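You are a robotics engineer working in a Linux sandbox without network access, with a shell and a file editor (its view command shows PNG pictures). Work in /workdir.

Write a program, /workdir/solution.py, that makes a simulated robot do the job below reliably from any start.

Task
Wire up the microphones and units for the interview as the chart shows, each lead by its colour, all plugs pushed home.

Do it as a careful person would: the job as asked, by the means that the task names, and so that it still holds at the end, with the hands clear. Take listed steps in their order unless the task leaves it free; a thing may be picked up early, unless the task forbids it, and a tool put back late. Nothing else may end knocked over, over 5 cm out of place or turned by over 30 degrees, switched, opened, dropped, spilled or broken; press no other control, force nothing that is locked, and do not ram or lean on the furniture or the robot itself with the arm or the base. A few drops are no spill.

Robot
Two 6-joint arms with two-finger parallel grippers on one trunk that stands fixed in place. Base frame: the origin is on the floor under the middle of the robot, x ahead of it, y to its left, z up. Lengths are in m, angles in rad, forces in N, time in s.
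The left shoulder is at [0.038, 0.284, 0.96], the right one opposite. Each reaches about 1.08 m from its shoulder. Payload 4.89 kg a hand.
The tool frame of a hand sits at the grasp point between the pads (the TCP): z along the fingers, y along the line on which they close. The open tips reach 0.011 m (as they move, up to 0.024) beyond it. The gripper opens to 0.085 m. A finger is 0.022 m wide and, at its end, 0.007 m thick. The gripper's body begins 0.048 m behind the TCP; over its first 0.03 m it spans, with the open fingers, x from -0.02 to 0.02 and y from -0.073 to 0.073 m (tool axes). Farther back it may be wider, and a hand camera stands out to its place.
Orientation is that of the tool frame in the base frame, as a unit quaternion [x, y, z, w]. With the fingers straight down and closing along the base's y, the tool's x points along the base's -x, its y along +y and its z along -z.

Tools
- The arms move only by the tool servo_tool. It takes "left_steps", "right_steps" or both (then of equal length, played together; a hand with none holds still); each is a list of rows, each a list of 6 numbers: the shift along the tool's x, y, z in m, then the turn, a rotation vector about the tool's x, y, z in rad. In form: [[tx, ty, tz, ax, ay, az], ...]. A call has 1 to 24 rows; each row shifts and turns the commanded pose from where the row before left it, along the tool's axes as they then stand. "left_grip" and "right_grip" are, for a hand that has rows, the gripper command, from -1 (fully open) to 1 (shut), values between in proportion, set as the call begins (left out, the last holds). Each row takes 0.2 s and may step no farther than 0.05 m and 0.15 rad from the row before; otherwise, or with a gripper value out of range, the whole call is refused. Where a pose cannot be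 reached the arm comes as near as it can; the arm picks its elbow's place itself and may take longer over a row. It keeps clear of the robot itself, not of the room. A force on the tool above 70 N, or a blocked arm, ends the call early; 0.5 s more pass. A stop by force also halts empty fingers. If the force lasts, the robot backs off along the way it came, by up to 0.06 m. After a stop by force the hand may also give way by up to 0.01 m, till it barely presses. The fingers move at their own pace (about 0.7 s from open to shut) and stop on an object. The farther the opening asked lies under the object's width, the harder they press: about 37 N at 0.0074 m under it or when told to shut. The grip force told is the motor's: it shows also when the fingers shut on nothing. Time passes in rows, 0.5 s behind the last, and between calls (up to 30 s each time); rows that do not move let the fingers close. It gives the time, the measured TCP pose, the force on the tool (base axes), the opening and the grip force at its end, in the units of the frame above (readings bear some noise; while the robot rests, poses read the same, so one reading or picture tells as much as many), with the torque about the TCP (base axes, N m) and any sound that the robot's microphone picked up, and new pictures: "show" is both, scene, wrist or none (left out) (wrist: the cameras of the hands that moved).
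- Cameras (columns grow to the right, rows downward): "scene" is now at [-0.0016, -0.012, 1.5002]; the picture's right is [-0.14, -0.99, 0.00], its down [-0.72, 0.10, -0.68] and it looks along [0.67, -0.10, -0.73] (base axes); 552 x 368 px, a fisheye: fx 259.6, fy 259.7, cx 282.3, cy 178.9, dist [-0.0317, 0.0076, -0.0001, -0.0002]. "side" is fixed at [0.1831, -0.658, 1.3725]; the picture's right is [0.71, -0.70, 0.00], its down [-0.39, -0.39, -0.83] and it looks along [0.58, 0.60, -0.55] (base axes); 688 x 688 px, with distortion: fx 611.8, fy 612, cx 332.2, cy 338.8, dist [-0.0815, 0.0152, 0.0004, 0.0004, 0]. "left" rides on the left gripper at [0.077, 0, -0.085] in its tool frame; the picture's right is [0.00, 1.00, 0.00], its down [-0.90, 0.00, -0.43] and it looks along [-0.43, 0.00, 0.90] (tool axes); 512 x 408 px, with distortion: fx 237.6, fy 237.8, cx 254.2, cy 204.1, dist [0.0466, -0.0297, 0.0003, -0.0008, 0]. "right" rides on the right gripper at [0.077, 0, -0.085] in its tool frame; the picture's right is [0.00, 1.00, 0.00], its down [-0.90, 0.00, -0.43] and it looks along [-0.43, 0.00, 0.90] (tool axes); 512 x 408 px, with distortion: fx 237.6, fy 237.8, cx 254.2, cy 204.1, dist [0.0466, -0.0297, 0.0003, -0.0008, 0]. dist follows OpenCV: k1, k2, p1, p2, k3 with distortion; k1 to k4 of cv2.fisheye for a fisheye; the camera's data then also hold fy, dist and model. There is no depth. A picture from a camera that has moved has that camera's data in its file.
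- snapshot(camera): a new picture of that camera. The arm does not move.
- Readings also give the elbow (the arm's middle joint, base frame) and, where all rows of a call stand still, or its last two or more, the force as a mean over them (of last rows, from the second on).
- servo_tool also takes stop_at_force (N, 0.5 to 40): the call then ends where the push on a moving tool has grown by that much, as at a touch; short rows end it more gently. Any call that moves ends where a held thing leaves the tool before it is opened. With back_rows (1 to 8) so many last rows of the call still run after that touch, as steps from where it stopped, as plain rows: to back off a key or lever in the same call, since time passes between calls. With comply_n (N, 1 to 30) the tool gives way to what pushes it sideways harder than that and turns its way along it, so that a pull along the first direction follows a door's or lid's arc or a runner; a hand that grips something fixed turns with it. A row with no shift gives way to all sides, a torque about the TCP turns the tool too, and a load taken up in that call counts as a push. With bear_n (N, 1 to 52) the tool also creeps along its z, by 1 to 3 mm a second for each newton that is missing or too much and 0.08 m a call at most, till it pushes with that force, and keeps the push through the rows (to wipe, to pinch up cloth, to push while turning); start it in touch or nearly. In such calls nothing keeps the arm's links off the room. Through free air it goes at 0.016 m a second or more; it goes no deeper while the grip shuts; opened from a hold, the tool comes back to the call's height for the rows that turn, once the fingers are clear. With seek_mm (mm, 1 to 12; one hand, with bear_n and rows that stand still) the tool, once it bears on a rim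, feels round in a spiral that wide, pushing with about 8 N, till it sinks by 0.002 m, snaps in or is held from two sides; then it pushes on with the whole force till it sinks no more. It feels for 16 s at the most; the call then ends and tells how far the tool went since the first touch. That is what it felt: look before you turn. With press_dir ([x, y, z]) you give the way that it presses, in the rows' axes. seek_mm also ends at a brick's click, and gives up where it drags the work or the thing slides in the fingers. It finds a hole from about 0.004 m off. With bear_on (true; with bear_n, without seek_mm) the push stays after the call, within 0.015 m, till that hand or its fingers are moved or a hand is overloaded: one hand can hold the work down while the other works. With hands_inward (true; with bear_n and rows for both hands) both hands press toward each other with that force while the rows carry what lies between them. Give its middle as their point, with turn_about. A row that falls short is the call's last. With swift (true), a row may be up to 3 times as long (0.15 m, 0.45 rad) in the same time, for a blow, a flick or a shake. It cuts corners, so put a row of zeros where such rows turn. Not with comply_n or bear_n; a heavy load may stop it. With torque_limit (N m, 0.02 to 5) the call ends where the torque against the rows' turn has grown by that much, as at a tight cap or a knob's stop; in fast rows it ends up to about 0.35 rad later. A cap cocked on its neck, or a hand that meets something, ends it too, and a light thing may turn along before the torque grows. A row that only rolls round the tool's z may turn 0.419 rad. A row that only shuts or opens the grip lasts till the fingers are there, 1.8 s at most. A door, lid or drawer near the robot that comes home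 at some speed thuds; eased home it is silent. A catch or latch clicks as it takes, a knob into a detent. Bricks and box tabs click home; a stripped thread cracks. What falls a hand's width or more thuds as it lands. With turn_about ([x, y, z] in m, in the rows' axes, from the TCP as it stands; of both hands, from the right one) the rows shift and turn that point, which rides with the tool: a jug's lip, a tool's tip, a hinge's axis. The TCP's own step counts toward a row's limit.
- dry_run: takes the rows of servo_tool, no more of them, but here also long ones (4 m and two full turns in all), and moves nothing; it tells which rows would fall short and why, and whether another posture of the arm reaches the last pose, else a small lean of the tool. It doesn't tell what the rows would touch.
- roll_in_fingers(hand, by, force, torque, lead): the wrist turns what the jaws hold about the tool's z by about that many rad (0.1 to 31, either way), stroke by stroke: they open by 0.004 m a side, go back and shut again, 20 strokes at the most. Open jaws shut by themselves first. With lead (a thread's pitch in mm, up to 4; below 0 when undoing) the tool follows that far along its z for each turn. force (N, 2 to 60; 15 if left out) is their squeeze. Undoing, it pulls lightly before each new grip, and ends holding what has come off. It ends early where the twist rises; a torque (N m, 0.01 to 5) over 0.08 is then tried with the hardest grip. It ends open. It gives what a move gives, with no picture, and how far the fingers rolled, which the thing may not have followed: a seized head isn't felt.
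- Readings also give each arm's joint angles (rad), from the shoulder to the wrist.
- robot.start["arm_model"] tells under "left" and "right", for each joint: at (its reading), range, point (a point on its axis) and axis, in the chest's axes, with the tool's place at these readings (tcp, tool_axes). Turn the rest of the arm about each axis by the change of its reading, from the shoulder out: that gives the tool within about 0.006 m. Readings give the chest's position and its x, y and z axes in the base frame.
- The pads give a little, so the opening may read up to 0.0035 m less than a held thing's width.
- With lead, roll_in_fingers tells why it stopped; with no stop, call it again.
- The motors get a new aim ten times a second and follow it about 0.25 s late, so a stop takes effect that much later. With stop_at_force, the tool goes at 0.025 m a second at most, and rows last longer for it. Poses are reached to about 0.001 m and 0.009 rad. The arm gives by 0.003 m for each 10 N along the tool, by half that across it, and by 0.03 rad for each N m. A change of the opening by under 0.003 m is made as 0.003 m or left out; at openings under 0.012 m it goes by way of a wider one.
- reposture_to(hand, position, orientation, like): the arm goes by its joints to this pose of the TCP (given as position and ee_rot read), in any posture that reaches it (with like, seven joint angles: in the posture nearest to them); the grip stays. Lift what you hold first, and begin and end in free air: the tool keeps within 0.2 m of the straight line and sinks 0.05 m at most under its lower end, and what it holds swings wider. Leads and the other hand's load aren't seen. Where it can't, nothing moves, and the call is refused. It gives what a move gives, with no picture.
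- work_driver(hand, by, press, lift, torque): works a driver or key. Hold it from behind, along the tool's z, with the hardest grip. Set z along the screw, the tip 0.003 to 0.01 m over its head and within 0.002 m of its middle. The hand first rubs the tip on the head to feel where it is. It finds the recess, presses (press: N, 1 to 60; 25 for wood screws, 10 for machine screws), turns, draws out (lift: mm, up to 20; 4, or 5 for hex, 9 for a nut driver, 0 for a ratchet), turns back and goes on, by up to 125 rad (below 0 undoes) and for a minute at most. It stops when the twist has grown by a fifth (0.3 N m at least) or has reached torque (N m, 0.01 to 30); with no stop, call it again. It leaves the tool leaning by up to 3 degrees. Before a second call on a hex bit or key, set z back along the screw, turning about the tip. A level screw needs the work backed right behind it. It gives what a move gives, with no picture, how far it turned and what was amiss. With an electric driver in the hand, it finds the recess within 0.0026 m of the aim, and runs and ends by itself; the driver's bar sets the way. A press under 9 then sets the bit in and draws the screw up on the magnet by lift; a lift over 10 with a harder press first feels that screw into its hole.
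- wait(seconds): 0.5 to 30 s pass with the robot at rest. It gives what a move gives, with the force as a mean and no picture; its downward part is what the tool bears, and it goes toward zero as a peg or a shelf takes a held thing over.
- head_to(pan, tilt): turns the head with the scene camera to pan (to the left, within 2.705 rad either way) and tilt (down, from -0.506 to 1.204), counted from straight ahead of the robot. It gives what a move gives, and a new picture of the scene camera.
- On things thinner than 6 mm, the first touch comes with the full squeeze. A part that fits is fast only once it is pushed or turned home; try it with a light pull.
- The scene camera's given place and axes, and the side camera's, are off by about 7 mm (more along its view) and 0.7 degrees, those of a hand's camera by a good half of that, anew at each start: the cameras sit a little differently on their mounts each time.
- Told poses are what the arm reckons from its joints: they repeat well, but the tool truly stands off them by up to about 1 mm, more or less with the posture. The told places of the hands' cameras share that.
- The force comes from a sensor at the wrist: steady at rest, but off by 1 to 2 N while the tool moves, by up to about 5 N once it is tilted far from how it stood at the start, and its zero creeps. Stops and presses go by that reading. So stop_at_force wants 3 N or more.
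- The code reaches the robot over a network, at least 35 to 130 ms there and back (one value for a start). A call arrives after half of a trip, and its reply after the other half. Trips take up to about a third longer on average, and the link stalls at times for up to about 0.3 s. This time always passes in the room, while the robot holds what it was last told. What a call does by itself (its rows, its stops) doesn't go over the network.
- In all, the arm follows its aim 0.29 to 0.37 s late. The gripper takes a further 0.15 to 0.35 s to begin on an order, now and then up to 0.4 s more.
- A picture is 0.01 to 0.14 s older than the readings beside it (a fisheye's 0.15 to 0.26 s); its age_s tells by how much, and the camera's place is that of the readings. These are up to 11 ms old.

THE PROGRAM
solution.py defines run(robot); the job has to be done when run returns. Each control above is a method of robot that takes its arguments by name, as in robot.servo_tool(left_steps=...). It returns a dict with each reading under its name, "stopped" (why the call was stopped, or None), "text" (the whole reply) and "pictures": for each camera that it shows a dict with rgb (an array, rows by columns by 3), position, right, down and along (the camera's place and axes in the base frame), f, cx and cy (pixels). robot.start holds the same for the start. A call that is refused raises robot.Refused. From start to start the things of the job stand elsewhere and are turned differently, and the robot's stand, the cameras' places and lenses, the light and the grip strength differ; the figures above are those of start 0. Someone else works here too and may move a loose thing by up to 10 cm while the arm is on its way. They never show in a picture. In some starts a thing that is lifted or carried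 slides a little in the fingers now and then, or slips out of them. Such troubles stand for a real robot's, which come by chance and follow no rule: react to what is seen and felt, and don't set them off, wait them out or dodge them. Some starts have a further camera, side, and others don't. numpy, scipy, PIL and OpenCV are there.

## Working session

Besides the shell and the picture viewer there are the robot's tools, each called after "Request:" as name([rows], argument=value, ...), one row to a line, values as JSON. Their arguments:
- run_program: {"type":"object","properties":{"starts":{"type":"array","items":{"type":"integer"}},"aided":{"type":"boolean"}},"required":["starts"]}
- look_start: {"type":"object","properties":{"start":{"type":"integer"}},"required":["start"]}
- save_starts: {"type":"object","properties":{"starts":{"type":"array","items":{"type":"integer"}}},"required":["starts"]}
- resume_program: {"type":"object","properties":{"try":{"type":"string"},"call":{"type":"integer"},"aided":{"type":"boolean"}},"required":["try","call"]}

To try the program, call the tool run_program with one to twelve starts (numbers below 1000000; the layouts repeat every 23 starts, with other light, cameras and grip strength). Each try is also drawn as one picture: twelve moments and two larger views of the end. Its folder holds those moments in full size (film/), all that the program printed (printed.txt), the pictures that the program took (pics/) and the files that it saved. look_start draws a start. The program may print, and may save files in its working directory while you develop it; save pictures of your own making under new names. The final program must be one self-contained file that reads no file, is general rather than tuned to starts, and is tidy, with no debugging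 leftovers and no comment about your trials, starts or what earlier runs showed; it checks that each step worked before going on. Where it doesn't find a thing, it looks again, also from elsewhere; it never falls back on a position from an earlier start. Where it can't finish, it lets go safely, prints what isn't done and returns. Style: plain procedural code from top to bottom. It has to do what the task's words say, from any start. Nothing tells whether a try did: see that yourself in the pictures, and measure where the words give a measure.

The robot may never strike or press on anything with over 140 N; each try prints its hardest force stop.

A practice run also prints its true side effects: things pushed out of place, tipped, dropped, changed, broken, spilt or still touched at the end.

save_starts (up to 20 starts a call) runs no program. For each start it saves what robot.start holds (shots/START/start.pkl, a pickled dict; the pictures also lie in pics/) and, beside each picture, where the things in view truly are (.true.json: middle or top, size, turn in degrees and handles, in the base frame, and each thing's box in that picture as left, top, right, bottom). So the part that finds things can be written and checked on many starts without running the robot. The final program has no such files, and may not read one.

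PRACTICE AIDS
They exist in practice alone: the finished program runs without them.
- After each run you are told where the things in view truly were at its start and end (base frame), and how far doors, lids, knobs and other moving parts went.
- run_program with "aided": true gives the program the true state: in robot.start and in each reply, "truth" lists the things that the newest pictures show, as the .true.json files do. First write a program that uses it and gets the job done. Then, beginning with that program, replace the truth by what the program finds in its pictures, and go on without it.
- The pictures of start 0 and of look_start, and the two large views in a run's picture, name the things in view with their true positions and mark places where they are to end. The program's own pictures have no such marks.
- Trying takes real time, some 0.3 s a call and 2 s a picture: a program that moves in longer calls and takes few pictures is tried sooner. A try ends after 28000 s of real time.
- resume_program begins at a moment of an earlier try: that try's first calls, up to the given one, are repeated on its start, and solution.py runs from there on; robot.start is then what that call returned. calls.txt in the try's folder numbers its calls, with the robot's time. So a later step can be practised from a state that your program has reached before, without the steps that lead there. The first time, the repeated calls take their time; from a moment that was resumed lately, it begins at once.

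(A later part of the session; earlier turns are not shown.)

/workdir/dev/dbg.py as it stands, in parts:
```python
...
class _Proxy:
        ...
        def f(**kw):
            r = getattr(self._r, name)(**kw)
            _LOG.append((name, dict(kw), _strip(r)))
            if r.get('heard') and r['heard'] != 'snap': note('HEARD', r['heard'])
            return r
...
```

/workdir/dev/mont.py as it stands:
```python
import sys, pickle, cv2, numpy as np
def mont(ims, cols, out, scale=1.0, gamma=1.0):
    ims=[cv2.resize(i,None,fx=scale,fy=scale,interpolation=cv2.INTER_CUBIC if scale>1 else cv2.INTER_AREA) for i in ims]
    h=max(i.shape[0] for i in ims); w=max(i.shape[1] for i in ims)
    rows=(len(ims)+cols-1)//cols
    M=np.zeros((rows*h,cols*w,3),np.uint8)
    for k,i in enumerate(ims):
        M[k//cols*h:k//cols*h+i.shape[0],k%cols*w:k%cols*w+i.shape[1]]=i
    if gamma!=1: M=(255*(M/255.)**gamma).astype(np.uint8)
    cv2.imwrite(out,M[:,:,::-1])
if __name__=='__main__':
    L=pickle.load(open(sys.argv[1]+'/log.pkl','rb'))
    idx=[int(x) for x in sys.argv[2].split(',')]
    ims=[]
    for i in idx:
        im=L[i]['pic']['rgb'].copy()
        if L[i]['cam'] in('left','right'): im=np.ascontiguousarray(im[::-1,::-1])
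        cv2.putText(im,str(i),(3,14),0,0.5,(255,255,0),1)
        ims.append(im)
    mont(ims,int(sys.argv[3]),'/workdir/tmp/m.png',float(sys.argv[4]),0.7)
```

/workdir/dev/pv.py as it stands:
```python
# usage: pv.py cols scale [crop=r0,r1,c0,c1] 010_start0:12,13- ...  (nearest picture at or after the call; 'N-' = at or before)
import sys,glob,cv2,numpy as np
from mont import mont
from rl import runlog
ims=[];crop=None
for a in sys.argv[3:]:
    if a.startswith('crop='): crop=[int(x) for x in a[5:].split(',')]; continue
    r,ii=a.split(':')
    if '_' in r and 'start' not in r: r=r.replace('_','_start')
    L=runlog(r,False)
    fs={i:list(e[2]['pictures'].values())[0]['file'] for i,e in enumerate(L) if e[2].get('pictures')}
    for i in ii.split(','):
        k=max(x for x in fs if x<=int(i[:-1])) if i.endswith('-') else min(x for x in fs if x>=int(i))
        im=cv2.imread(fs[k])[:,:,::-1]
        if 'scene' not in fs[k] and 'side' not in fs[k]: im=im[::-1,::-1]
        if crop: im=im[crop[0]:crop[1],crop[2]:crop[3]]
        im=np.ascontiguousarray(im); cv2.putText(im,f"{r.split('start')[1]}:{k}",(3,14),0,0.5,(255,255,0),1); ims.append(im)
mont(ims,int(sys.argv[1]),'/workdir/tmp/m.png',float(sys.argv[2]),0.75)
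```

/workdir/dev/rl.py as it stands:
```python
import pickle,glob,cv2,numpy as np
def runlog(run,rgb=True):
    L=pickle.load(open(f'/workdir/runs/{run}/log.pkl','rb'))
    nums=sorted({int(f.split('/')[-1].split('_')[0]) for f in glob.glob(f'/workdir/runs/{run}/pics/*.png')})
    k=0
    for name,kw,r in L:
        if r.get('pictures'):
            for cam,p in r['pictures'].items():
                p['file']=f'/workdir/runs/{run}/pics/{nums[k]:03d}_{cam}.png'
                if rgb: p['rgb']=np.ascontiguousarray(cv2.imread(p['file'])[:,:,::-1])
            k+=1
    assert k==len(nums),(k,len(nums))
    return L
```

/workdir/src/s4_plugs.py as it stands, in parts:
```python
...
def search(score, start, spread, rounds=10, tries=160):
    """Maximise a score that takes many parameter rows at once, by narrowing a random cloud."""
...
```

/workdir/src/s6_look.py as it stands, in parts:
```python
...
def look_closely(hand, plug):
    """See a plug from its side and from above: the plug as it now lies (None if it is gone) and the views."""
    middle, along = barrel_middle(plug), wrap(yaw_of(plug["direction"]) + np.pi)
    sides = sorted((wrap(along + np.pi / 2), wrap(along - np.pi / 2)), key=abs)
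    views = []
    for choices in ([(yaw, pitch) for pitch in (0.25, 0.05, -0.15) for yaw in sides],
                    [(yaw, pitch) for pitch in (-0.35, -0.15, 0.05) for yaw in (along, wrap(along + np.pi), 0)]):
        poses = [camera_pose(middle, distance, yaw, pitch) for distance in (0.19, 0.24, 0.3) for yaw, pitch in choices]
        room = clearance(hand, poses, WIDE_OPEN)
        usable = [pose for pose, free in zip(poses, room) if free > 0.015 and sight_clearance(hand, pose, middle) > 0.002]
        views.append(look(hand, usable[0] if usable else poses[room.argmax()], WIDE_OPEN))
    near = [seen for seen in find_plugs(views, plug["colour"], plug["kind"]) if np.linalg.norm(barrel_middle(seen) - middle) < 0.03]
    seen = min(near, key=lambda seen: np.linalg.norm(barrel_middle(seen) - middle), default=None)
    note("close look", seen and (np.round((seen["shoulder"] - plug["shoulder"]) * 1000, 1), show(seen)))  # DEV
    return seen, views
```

View /workdir/tmp/m.png

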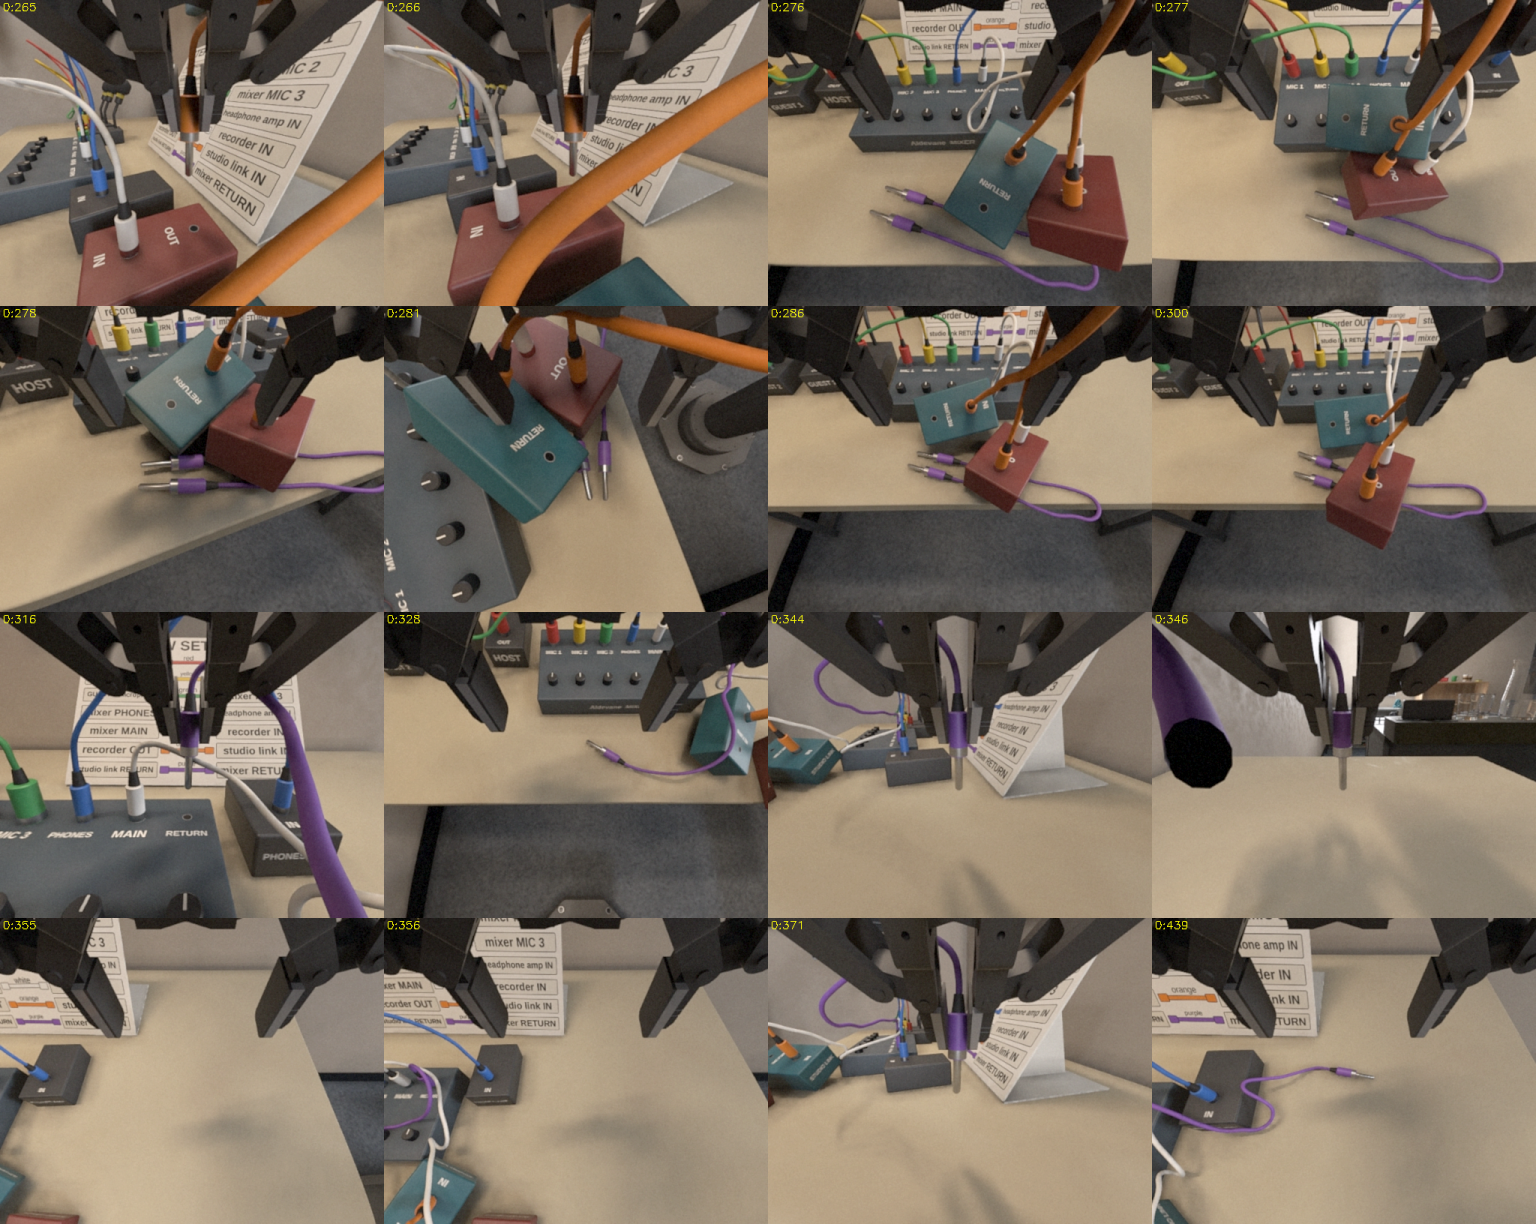

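```bash
cd /workdir && cat > dev/ns.py <<'EOF'
# compact notes: one line per attempt.  usage: ns.py RUN [starts...] [from=colour]
import sys,re,glob
run=sys.argv[1]; args=[a for a in sys.argv[2:] if not a.startswith('from=')]
frm=[a[5:] for a in sys.argv[2:] if a.startswith('from=')]
ss=args or sorted((f.split('start')[1] for f in glob.glob(f'/workdir/runs/{run}_start*')),key=int)
for s in ss:
    print('=====',s); cur=None; on=not frm
    out=[]
    for l in open(f'/workdir/runs/{run}_start{s}/notes.txt'):
        m=re.match(r'\[(\d+) (\d+)s\] (.*)',l.strip())
        if not m: continue
        c,t,x=m.groups()
        if x.startswith('---'):
            if frm and frm[0] in x: on=True
            if on: out.append(f'{c} {x.split()[1]}:')
            continue
        if not out: continue
        if x.startswith('plugs'): out[-1]+=' seen '+','.join(re.findall(r'(?:flat|AIR) ([\d.]+)',x))
        elif x.startswith('close look'):
            mm=re.search(r"(?:jack|mic) \[(.*?)\] yaw (-?\d+) dip (-?\d+) (\w+) ([\d.]+)",x)
            out[-1]+=' close '+(' '.join(mm.group(1).split())+f' y{mm.group(2)} d{mm.group(3)} {mm.group(4)[0]} {mm.group(5)}' if mm else 'None')
        elif x.startswith('plan'): out[-1]+=' |'+re.sub(r"[()',]|depth |gap |cost ",'',x[4:]).replace('lean ','L').replace('roll ','R')
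        elif x.startswith('touch'): out[-1]+=' |t'+x.split()[1]
        elif x.startswith('grip'): out[-1]+=' g'+str(round(float(x.split()[1])*1000,1))
        elif x.startswith('in hand'): out[-1]+=' ih'+re.sub(r'\s+',' ',x[7:]).replace('[ ','[')
        elif x.startswith('socket'): out[-1]+=' yaw'+x.split('yaw ')[1].split()[0]+' c'+x.split()[-1]
        elif x.startswith('try'): out[-1]+=' try'+x.split()[4]
        elif x.startswith('push'):
            if x.endswith('True'): out[-1]+=' SNAP'+x.split()[1]
            else: out[-1]+=' .'
        elif x.startswith('FELL'): out[-1]+=f' SHORT@{c}'+('!'+re.search(r'stopped in row \d+ \(.*?\): (.{0,60})',x).group(1) if 'stopped in' in x else '')
        else: out[-1]+=f' <{c} '+x[:110]+'>'
    print('\n'.join(out))
EOF
python3 dev/ns.py 011 1 20 22
```

```text
===== 1
10 red: seen 1.10,1.09 close 0.825 0.198 0.748 y-92 d0 f 1.10 | host OUT L45 R13 4.4 29.4 1.38 1.7 |t0.6 g19.8 ih [2.1 0.2 1.4 0.4] 0.82 yaw0 c0.84 try6.8 . SNAP13
30 red: seen 1.08 close 0.775 0.199 0.748 y-112 d0 f 1.11 | mixer MIC 1 L45 R0 9.0 29.4 0.05 0.36 |t1.2 g19.8 ih [1.1 0.6 2.2 -0.1] 0.96 yaw0 c0.89 try5.4 . . SNAP15
51 yellow: seen 1.06,1.06 close 0.751 0.181 0.748 y-90 d0 f 1.09 | guest 1 OUT L45 R0 9.0 29.4 0.13 0.44 |t1.1 g19.4 ih [1.8 -0.2 1.3 0.8] 0.91 yaw0 c0.84 try7.0 . SNAP13
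71 yellow: seen 0.99 close 0.698 0.184 0.748 y-119 d0 f 1.10 | mixer MIC 2 L45 R0 9.0 29.4 0.00 0.63 |t1.3 g19.4 ih [0.7 0.2 3.1 0.4] 1.01 yaw30 c0.93 try1.2 try5.2 . . SNAP15
95 green: seen 1.10,1.10 close 0.672 0.23 0.748 y-97 d0 f 1.10 | guest 2 OUT L45 R0 9.0 29.4 0.43 0.75 |t1.4 g19.4 ih [1.6 -0. 0.9 0.4] 0.84 yaw0 c0.84 try8.5 . SNAP13
115 green: seen 1.06 close 0.626 0.239 0.748 y-129 d0 f 1.11 | mixer MIC 3 L45 R0 9.0 29.4 0.00 0.63 |t1.2 g19.8 ih [1. 0.8 2.1 0.4] 0.92 yaw30 c0.92 try5.7 . . . . SNAP21 <144 calibration right [-1.9463  0.37    1.2903 -8.2674  7.8571 -0.2929] 0.7848549650172777 12 53 0.090357019194279> <146 boxes {'amp': ([ 1.089,  0.933, -0.203,  0.105]), 'recorder': ([ 0.971,  0.893, -0.296,  0.   ]), 'link': ([ 1>
146 blue: seen 1.04,1.04 close 0.836 -0.198 0.748 y96 d-0 f 1.09 | amp IN L24 R-7 3.7 23.8 0.80 1.95 |t-0.2 g14.1 ih [1.1 1.8 -1.6 0.6] 1.0 yaw0 c0.71 try5.4 . . SNAP15
167 blue: seen 1.06 close 0.792 -0.201 0.746 y119 d6 A 1.10 | mixer PHONES L45 R0 7.2 23.8 0.22 0.57 |t-0.7 g13.7 ih [0.4 1.8 0.9 -0.4] 0.79 yaw0 c0.92 try5.4 . . . . SNAP21
190 white: seen 1.07,1.07 close 0.752 -0.226 0.748 y84 d-0 f 1.04 | recorder IN L45 R0 6.1 23.8 0.00 0.35 |t-0.7 g14.1 ih [0.6 1.2 2.2 -0.6] 0.94 yaw0 c0.93 try5.4 . . . SNAP18
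212 white: seen 1.02 close 0.696 -0.214 0.748 y130 d-0 f 1.04 | mixer MAIN L45 R0 6.1 23.8 0.00 0.35 |t-0.7 g13.7 ih [-1.4 1.2 0.7 -0.4] 1.06 yaw0 c0.95 try6.4 . . . SNAP18
234 orange: seen 0.89,0.82 close 0.69 -0.234 0.748 y-171 d7 A 0.78 | link IN L45 R0 9.0 23.8 0.00 0.35 |t2.3 g14.1 ih [-1. 0.9 3.1 -0.7] 0.82 yaw0 c0.93 try6.7 . . . SNAP18
256 orange: seen 0.69 SHORT@259 SHORT@262 close None
264 orange: seen 0.95 close 0.946 -0.426 0.774 y107 d69 A 0.77 | recorder OUT L52 R0 6.4 23.8 0.80 2.09 g14.1 ih [-7.1 0.5 1.3 0.6] 0.53 yaw75 c0.84 try-17.7 try-16.7 try-16.7 try-16.1 try-16.3 try-14.9 try-15.9 ih [-5.3 0.5 1. 0.6] 0.61 yaw-75 c0.9 try-16.4 try-16.3 try-16.7 try-16.7 try-16.7 try-16.2 try-17.1 <322 resting [ 0.764 -0.306  0.748] 90 1.36> SHORT@325!the force on the tool passed its limit at 92 N (the readings <329 box again recorder [ 0.894 -0.295  0.017] [ 0.627  0.894 -0.296  0.   ] [[0.622, 0.894, -0.295, 0.017], [0.511>
329 orange: seen 0.90 close 0.754 -0.251 0.753 y-178 d-6 A 0.74 | recorder OUT L31 R0 9.0 23.8 0.10 2.54 |t19.6
338 orange: seen 0.90 SHORT@341 SHORT@344!the force on the tool passed its limit at 72 N (the readings close None
346 orange: seen 0.88 SHORT@349!the force on the tool passed its limit at 70 N (the readings SHORT@352 close None
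354 orange: SHORT@355 seen 0.83 close 0.751 -0.262 0.748 y-156 d-4 A 0.83 <360 PINCH ('jack [ 0.751 -0.262  0.748] yaw -156 dip -4 AIR 0.83', 'lean 0 roll 0 depth 3.9 gap 23.8 cost 0.29')> SHORT@363!the force on the tool passed its limit at 82 N (the readings |tNone SHORT@364!the force on the tool passed its limit at 85 N (the readings
366 orange: seen 0.91 close 0.75 -0.262 0.747 y-156 d-5 A 0.76 <370 PINCH ('jack [ 0.75  -0.262  0.747] yaw -156 dip -5 AIR 0.76', 'lean -20 roll 0 depth 4.5 gap 23.8 cost 0.20')> |t1.1 g14.1 <377 resting [ 0.734 -0.202  0.748] 90 0.93>
382 orange: seen 0.77 close 0.708 -0.207 0.748 y152 d-0 f 1.02 | recorder OUT L45 R0 6.1 23.8 0.00 1.14 SHORT@389!the force on the tool passed its limit at 84 N (the readings |tNone SHORT@390!the force on the tool passed its limit at 78 N (the readings
392 orange: seen 0.74 close 0.708 -0.207 0.748 y151 d-0 f 1.03 | recorder OUT L45 R0 6.1 23.8 0.00 3.14 SHORT@399!the force on the tool passed its limit at 86 N (the readings |tNone SHORT@400!the force on the tool passed its limit at 85 N (the readings
402 orange: seen 0.74 close 0.709 -0.206 0.748 y151 d-0 f 1.02 <406 PINCH ('cord [ 0.741 -0.226  0.743] yaw 154 dip -0 flat 0.00', 'lean 0 roll 0 depth 1.4 gap 18.5 cost 0.13')> |t26.6
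411 orange: seen 0.74 close 0.709 -0.206 0.748 y151 d-0 f 1.00 <415 PINCH ('cord [ 0.755 -0.239  0.743] yaw -178 dip -0 flat 0.00', 'lean 0 roll 0 depth 1.4 gap 18.5 cost 0.13')> SHORT@417!the force on the tool passed its limit at 86 N (the readings
419 purple: seen 1.11,1.10 SHORT@422 close 0.695 0.086 0.748 y81 d-0 f 1.10 | mixer RETURN L45 R0 6.1 23.8 0.00 0.35 |t-0.8 g14.1 ih [0.2 0.9 4.1 -0.3] 0.95 yaw0 c0.93 try6.7 . . . SNAP18
443 purple: seen 0.99 close 0.693 0.055 0.748 y124 d-0 f 1.05 | link RETURN L45 R0 6.1 23.8 0.00 0.98 |t-1.1 g14.1 ih [-0.7 3.2 14.9 1.1] 0.77 ih [-0.2 -0.1 -0.5 0.1] 0.95 yaw60 c0.27 ih [-0.1 -0.1 0.3 -0. ] 0.91 yaw60 c0.21 ih [0.1 -0.2 -0.2 -0.2] 0.94 yaw60 c0.22 <463 resting [ 0.689 -0.005  0.748] 105 0.89> <471 box again link [ 0.95  -0.396 -0.157] [ 0.25   0.962 -0.399 -0.122] [[0.438, 0.964, -0.315, -0.506], [0.382, 0>
471 purple: seen 0.99 close 0.681 -0.019 0.748 y151 d-0 f 1.05 | link RETURN L38 R0 6.2 23.8 0.00 1.29 |t-0.7 g14.1 ih [-1.4 1.8 0.9 -0.1] 0.89 yaw60 c0.18 try5.9 . . . ih [0.1 0.4 0.1 -0. ] 0.83 <495 cone 0.0 [ 1.5  0.9 -0.6]> .
499 purple: seen 0.79 close 0.977 -0.389 0.746 y-71 d8 A 1.07 <507 PINCH ('cord [ 0.945 -0.32   0.807] yaw -61 dip 65 AIR 0.00', 'lean 40 roll 13 depth 9.0 gap 18.5 flip cost 0.> g0.0
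514 purple: seen 1.09 close 0.977 -0.389 0.748 y-74 d0 f 1.09 <518 PINCH ('cord [ 0.937 -0.338  0.797] yaw 55 dip 55 AIR 0.00', 'lean 40 roll -13 depth 9.0 gap 18.5 flip cost 0.> g0.0
525 purple: seen 1.10 close 0.977 -0.389 0.747 y-70 d9 A 1.09 <529 PINCH ('cord [ 0.966 -0.347  0.746] yaw -47 dip 40 AIR 0.00', 'lean 40 roll 7 depth 9.0 gap 18.5 flip cost 0.7> g0.0
536 purple: seen 1.08 close 0.975 -0.389 0.746 y-70 d7 A 1.09 <540 PINCH ('cord [ 0.93  -0.344  0.805] yaw 66 dip 47 AIR 0.00', 'lean 40 roll 0 depth 9.0 gap 18.5 flip cost 0.00> g0.0
547 purple: seen 1.08 close 0.974 -0.39 0.748 y-74 d0 f 1.08 <551 PINCH ('cord [ 0.928 -0.356  0.812] yaw 60 dip 53 AIR 0.00', 'lean 40 roll -13 depth 9.0 gap 18.5 flip cost 0.> g0.0
558 purple: seen 1.09 close 0.974 -0.39 0.748 y-74 d0 f 1.08 <562 PINCH ('cord [ 0.935 -0.34   0.795] yaw 60 dip 52 AIR 0.00', 'lean 40 roll -7 depth 9.0 gap 18.5 flip cost 0.1> g0.0
569 purple: seen 1.08 close 0.974 -0.39 0.748 y-74 d0 f 1.09 <573 PINCH ('cord [ 0.928 -0.343  0.808] yaw 74 dip 41 AIR 0.00', 'lean 40 roll 0 depth 9.0 gap 18.5 flip cost 0.00> g0.0
580 purple: seen 1.09 close 0.974 -0.39 0.748 y-74 d0 f 1.09 <584 PINCH ('cord [ 0.937 -0.342  0.791] yaw 35 dip 61 AIR 0.00', 'lean 40 roll -30 depth 9.0 gap 18.5 flip cost 0.> g0.0
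591 purple: seen 1.09 close 0.974 -0.39 0.748 y-74 d0 f 1.09 <595 PINCH ('cord [ 0.943 -0.342  0.779] yaw 16 dip 61 AIR 0.00', 'lean 40 roll -60 depth 9.0 gap 18.5 flip cost 1.> g0.0
===== 20
12 red: seen 1.09,1.08 close 0.824 0.081 0.751 y-90 d0 f 1.10 | host OUT L45 R13 4.4 29.4 1.06 1.37 |t-0.3 g19.6 ih [1. 0.5 1.5 0.1] 0.75 yaw0 c0.86 try7.6 SNAP12
31 red: seen 1.05 close 0.775 0.081 0.751 y-127 d0 f 1.10 | mixer MIC 1 L45 R7 6.6 29.4 0.31 0.63 |t-0.1 g19.6 ih [0.5 1.5 2.7 -0.6] 0.85 yaw0 c0.9 try0.1 try7.0 . SNAP13
54 yellow: seen 1.07,1.06 close 0.752 0.08 0.751 y-91 d0 f 1.11 | guest 1 OUT L45 R0 9.0 29.4 0.12 0.43 |t0.1 g19.6 ih [0.1 0.5 1.9 0.6] 0.86 yaw0 c0.78 try4.7 . . . . . ih [-2.1 0.8 4.8 -0.9] 0.78 <80 cone 0.0076 [ 0.  -1.1 -1. ]> . . . . . . SNAP28
90 yellow: seen 0.98 close 0.699 0.088 0.751 y-135 d0 f 1.10 | mixer MIC 2 L45 R0 9.0 29.4 0.00 0.63 |t0.1 g19.6 ih [0.2 1.1 2.4 -0.3] 0.97 yaw30 c0.95 try0.4 try4.7 . . . . SNAP21
116 green: seen 1.11,1.10 close 0.664 0.078 0.751 y-87 d0 f 1.11 | guest 2 OUT L45 R0 9.0 29.4 0.39 0.71 |t-0.2 g19.3 ih [0.3 0.3 0.8 -0.2] 0.7 yaw0 c0.85 try7.0 . SNAP13
136 green: seen 1.03 close 0.639 0.107 0.751 y-129 d0 f 1.11 | mixer MIC 3 L45 R0 9.0 29.4 0.00 0.63 |t-0.1 g19.3 ih [0.5 0.9 2.5 -0. ] 0.85 yaw30 c0.95 try0.1 try7.1 . SNAP13 <166 calibration right [-3.5221 -6.8283 -0.2454  3.3766  6.0558  0.3843] 0.7851849594235101 10 40 0.068079952380135> <168 boxes {'amp': ([ 1.082,  0.919, -0.288,  0.   ]), 'recorder': ([ 1.036,  0.898, -0.389, -0.105]), 'link': ([ 1>
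168 blue: seen 1.02,0.99 close 0.81 -0.281 0.748 y98 d-0 f 1.08 | amp IN L45 R-7 3.9 23.8 0.74 1.09 |t-1.8 g14.0 ih [-1. 0.5 1.3 -1.1] 0.91 yaw0 c0.77 try6.1 . . SNAP15
190 blue: seen 1.09 close 0.835 -0.282 0.754 y99 d22 A 1.11 | mixer PHONES L45 R-7 9.0 23.8 0.78 1.13 g0.0
201 blue: seen 1.10 close 0.836 -0.274 0.748 y89 d8 A 1.10 | mixer PHONES L45 R-13 5.6 23.8 0.79 3.14 |t-2.0 g14.0 SHORT@214 ih [4.8 -0.2 5.7 -0.3] 0.66 yaw0 c0.29 SHORT@217 SHORT@220 ih [-0.9 0.4 8.4 0.1] 0.69 SHORT@223 SHORT@226 ih [-0.8 0.1 5.1 0.4] 0.73 yaw30 c0.37 SHORT@229 ih [-0.2 1.1 8. 0.4] 0.75 SHORT@234 ih [0. 1.9 4.4 -0.5] 0.69 yaw75 c0.0 <236 resting [ 0.721 -0.214  0.748] 105 0.8> SHORT@238!the held thing left the tool; the commanded pose is now the  <242 box again mixer [ 0.836 -0.052  0.113] [ 0.87   0.836 -0.051  0.113] [[0.931, 0.841, -0.095, 0.113], [0.783, 0>
242 blue: seen 0.96 close 0.856 -0.186 0.792 y105 d-0 f 1.09 | mixer PHONES L45 R0 9.0 23.8 0.00 0.35 g14.0 SHORT@254 ih [-0. 0.8 4.1 0.5] 0.63 yaw0 c0.0 try12.1 . . . . . ih [-11.1 0.1 -2.7 -0.3] 0.55 SHORT@269 <269 cone 0.0131 [-2.5  1.7 -2.3]> . . . . . . . .
280 white: <281 HEARD thud> seen 1.07,1.04 close 0.755 -0.291 0.748 y95 d-0 f 1.09 | recorder IN L45 R0 6.1 23.8 0.00 0.35 |t-1.5 g14.4 ih [2.2 0.2 0.8 -1.5] 0.95 yaw0 c0.93 try5.1 . . . SNAP18
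302 white: seen 0.93 close 0.71 -0.304 0.748 y135 d4 A 0.96 | mixer MAIN L45 R0 8.2 23.8 0.00 0.35 |t-1.3 g14.0 ih [-1. 0.5 2.8 -0.6] 1.1 yaw0 c0.93 try6.5 . . SNAP15
323 orange: seen 1.05,1.03 close 0.671 -0.299 0.748 y86 d-0 f 1.10 | link IN L45 R0 6.1 23.8 0.00 0.35 |t-1.5 g14.0 ih [-0.3 0.1 2.3 -0.3] 0.87 yaw0 c0.92 try6.1 . . SNAP15
344 orange: seen 0.65 SHORT@347 close None
350 orange: seen 1.04 close 0.766 -0.445 0.748 y137 d-0 f 1.01 | recorder OUT L38 R0 6.2 23.8 0.00 1.38 |t-1.4 g14.0 ih [-0.7 1.1 0.2 0.7] 0.93 yaw60 c0.93 try5.4 . . . . . ih [-10.7 0.6 0.7 0.4] 0.77 <376 cone 0.0076 [-2.2  1.1 -1.1]> SNAP15
380 purple: seen 1.10,1.09 close 0.686 -0.073 0.748 y103 d-0 f 1.10 | mixer RETURN L45 R0 6.1 23.8 0.00 0.35 |t-1.5 g14.0 ih [0.1 0.2 0.7 -0.5] 0.95 yaw0 c0.87 try6.1 . . SNAP15
401 purple: seen 0.97 close 0.728 -0.064 0.748 y125 d-0 f 1.05 <405 PINCH ('cord [ 0.766 -0.172  0.766] yaw 82 dip 43 AIR 0.00', 'lean 40 roll -60 depth 9.0 gap 18.5 cost 2.46')> g3.6 <412 resting [ 0.676 -0.032  0.748] 90 0.64>
417 purple: seen 0.91 close 0.66 -0.088 0.748 y151 d-0 f 1.05 | link RETURN L38 R0 6.2 23.8 0.00 1.44 |t-1.4 g13.7 ih [-0.8 1.8 3.2 0.4] 0.81 yaw75 c0.88 try6.0 . . . SNAP18
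===== 22
12 red: seen 1.06,1.05 close 0.825 0.102 0.749 y-94 d0 f 1.10 | host OUT L45 R7 6.6 29.4 0.33 0.64 |t0.5 g19.6 ih [0.3 0.4 0.6 -0.6] 0.72 yaw0 c0.86 try7.0 . SNAP13
32 red: seen 1.00 close 0.778 0.104 0.749 y-140 d0 f 1.11 | mixer MIC 1 L38 R7 6.7 29.4 0.28 0.91 |t0.5 g19.6 ih [0.4 2.6 3. -1.2] 0.84 yaw0 c0.84 try0.7 try4.9 . . . . . ih [-0.2 -0.2 3.7 -0.1] 0.6 <61 cone 0.008 [-0.5  1.8  0.6]> . . . . SNAP28
69 yellow: seen 1.06,1.03 close 0.751 0.08 0.749 y-90 d0 f 1.08 | guest 1 OUT L45 R0 9.0 29.4 0.14 0.46 |t0.9 g19.6 ih [0.3 0.2 0.9 -0.6] 0.85 yaw0 c0.82 try4.7 . . SNAP15
90 yellow: seen 0.92 close 0.7 0.087 0.749 y-132 d0 f 1.10 | mixer MIC 2 L45 R0 9.0 29.4 0.00 0.62 |t0.9 g19.2 ih [-0. 1.9 1.7 -0.8] 0.92 yaw30 c0.94 try1.1 try5.7 . . . SNAP18
115 green: seen 1.10,1.10 close 0.674 0.079 0.749 y-89 d0 f 1.10 | guest 2 OUT L45 R0 9.0 29.4 0.32 0.64 |t0.8 g19.2 ih [0.2 0.2 2. -0. ] 0.67 yaw0 c0.83 try5.4 . . . SNAP18
137 green: seen 0.92 close 0.688 0.142 0.749 y-135 d0 f 1.11 | mixer MIC 3 L45 R0 9.0 29.4 0.00 0.62 |t0.7 g19.6 ih [0.1 1.1 3.1 -0.6] 0.8 yaw30 c0.93 try5.5 . . SNAP15 <165 calibration right [-1.4085  1.4391 -4.503  -4.9008 -3.543  -0.2297] 0.7846700104044211 12 57 0.067385502102339> <167 boxes {'amp': ([ 1.085,  0.947, -0.282,  0.105]), 'recorder': ([ 1.028,  0.91 , -0.386,  0.   ]), 'link': ([ 1>
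167 blue: seen 1.04,0.94 close 0.82 -0.277 0.748 y92 d-0 f 1.08 | amp IN L38 R0 6.2 23.8 0.00 0.66 |t-0.5 g14.0 ih [-0.9 -0.8 0. 0.6] 0.87 yaw0 c0.7 try6.5 . . SNAP15
188 blue: seen 1.00 close 0.773 -0.27 0.748 y113 d-0 f 1.05 | mixer PHONES L45 R0 6.1 23.8 0.80 1.16 |t-0.4 g14.0 ih [-0.3 -0.6 -0. 0.4] 0.89 yaw0 c0.94 try6.1 . . . . SNAP21
211 white: seen 0.98,0.99 close 0.756 -0.277 0.753 y93 d-9 A 0.98 | recorder IN L45 R0 7.4 23.8 0.98 1.33 |t12.2
220 white: seen 0.97,0.97 close 0.732 -0.278 0.748 y111 d-0 f 1.00 | recorder IN L45 R0 6.1 23.8 1.14 1.5 |t11.6
229 white: seen 0.96,0.94 close 0.757 -0.277 0.753 y93 d-9 A 0.98 | recorder IN L45 R0 8.3 23.8 1.01 3.37 |t11.9
238 white: seen 0.94,0.95 close 0.732 -0.278 0.748 y111 d-0 f 0.98 | recorder IN L45 R0 6.1 23.8 1.27 3.62 |t11.6
247 white: seen 0.94,0.96 close 0.733 -0.278 0.748 y112 d-0 f 0.94 <251 PINCH ('cord [ 0.75  -0.321  0.747] yaw 109 dip 6 AIR 0.00', 'lean 0 roll 0 depth 7.0 gap 18.5 cost 0.00')> |t-0.5 g3.2 <259 resting [ 0.754 -0.321  0.748] 90 0.18>
264 white: seen 1.05,0.98 close 0.754 -0.325 0.75 y83 d0 A 1.00 | recorder IN L45 R0 8.6 23.8 0.57 0.93 |t5.5 g0.0
276 white: seen 1.01,0.87 close 0.753 -0.324 0.748 y84 d-0 f 0.83 | recorder IN L45 R0 6.1 23.8 0.55 2.91 |t0.6 g14.4 ih [2.2 -0.7 0.9 -0.4] 0.62 yaw0 c0.9 try-0.1 try-0.4 try-0.0 try-0.2 try-0.3 try-0.1 try0.0 ih [0. -0.5 0.3 0.6] 0.55 yaw-30 c0.9 try-0.3 try-0.3 try0.0 try-0.4 try-0.3 try-0.3 try-0.3 ih [0.2 -0.2 1.5 -1.4] 0.74 yaw30 c0.92 try-0.4 try-0.5 try-0.5 try-0.4 try-0.5 try-0.4 try-0.5 <359 resting [ 0.739 -0.324  0.748] 90 0.15> <366 box again recorder [ 0.911 -0.386 -0.017] [ 1.049  0.911 -0.385  0.   ] [[1.049, 0.911, -0.386, -0.017]]>
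366 white: seen 0.95,0.86 close 0.753 -0.299 0.749 y97 d1 A 0.84 | recorder IN L45 R7 5.7 23.8 0.99 1.34 |t2.0 g12.0 SHORT@377!the held thing left the tool; the commanded pose is now the 
379 white: seen 0.95,0.91 close 0.723 -0.329 0.747 y138 d5 A 1.03 | recorder IN L45 R0 8.2 23.8 0.67 1.03 |t1.8 g14.0 ih [0.2 0. 2.2 -0.6] 0.86 yaw0 c0.91 try5.7 . . . SNAP18
401 white: seen 0.96 close 0.752 -0.301 0.748 y132 d-0 f 0.94 | mixer MAIN L45 R0 6.1 23.8 0.13 2.48 |t-0.4 g14.0 ih [0.1 -0.1 -0.2 1.2] 0.94 yaw0 c0.92 try6.5 . . . SNAP18
423 orange: seen 1.04,1.03 close 0.661 -0.282 0.748 y105 d-0 f 1.08 | link IN L45 R0 6.1 23.8 0.31 0.66 |t1.1 g13.6 ih [-0.4 -1.3 -0.3 0.3] 0.77 yaw0 c0.92 try5.8 . . . . SNAP21
446 orange: seen 0.87 close 0.751 -0.423 0.748 y139 d-0 f 1.01 | recorder OUT L45 R0 6.1 23.8 0.00 1.25 |t-0.5 g13.6 ih [-0.6 -0.2 0. -0.4] 0.71 yaw75 c0.93 try5.6 . . . SNAP18
473 purple: seen 1.10,1.09 close 0.727 -0.095 0.748 y61 d-0 f 1.10 | mixer RETURN L45 R0 6.1 23.8 0.00 0.35 |t-0.4 g14.0 ih [-0.8 -0.5 0.2 0. ] 0.81 yaw0 c0.92 try6.1 . . . SNAP18
496 purple: seen 1.02 close 0.689 -0.077 0.748 y124 d-0 f 1.06 | link RETURN L38 R0 6.2 23.8 0.00 1.52 |t-0.6 g13.6 ih [0.1 -0.8 -0.4 -0. ] 0.93 yaw60 c0.94 try5.2 . . . SNAP18
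```

```bash
cd /workdir && python3 dev/pv.py 4 0.75 011_1:235,236,237,238,245,246,257,258,265,266,267,268,276,277,330,331
```

```text
(no output)
```

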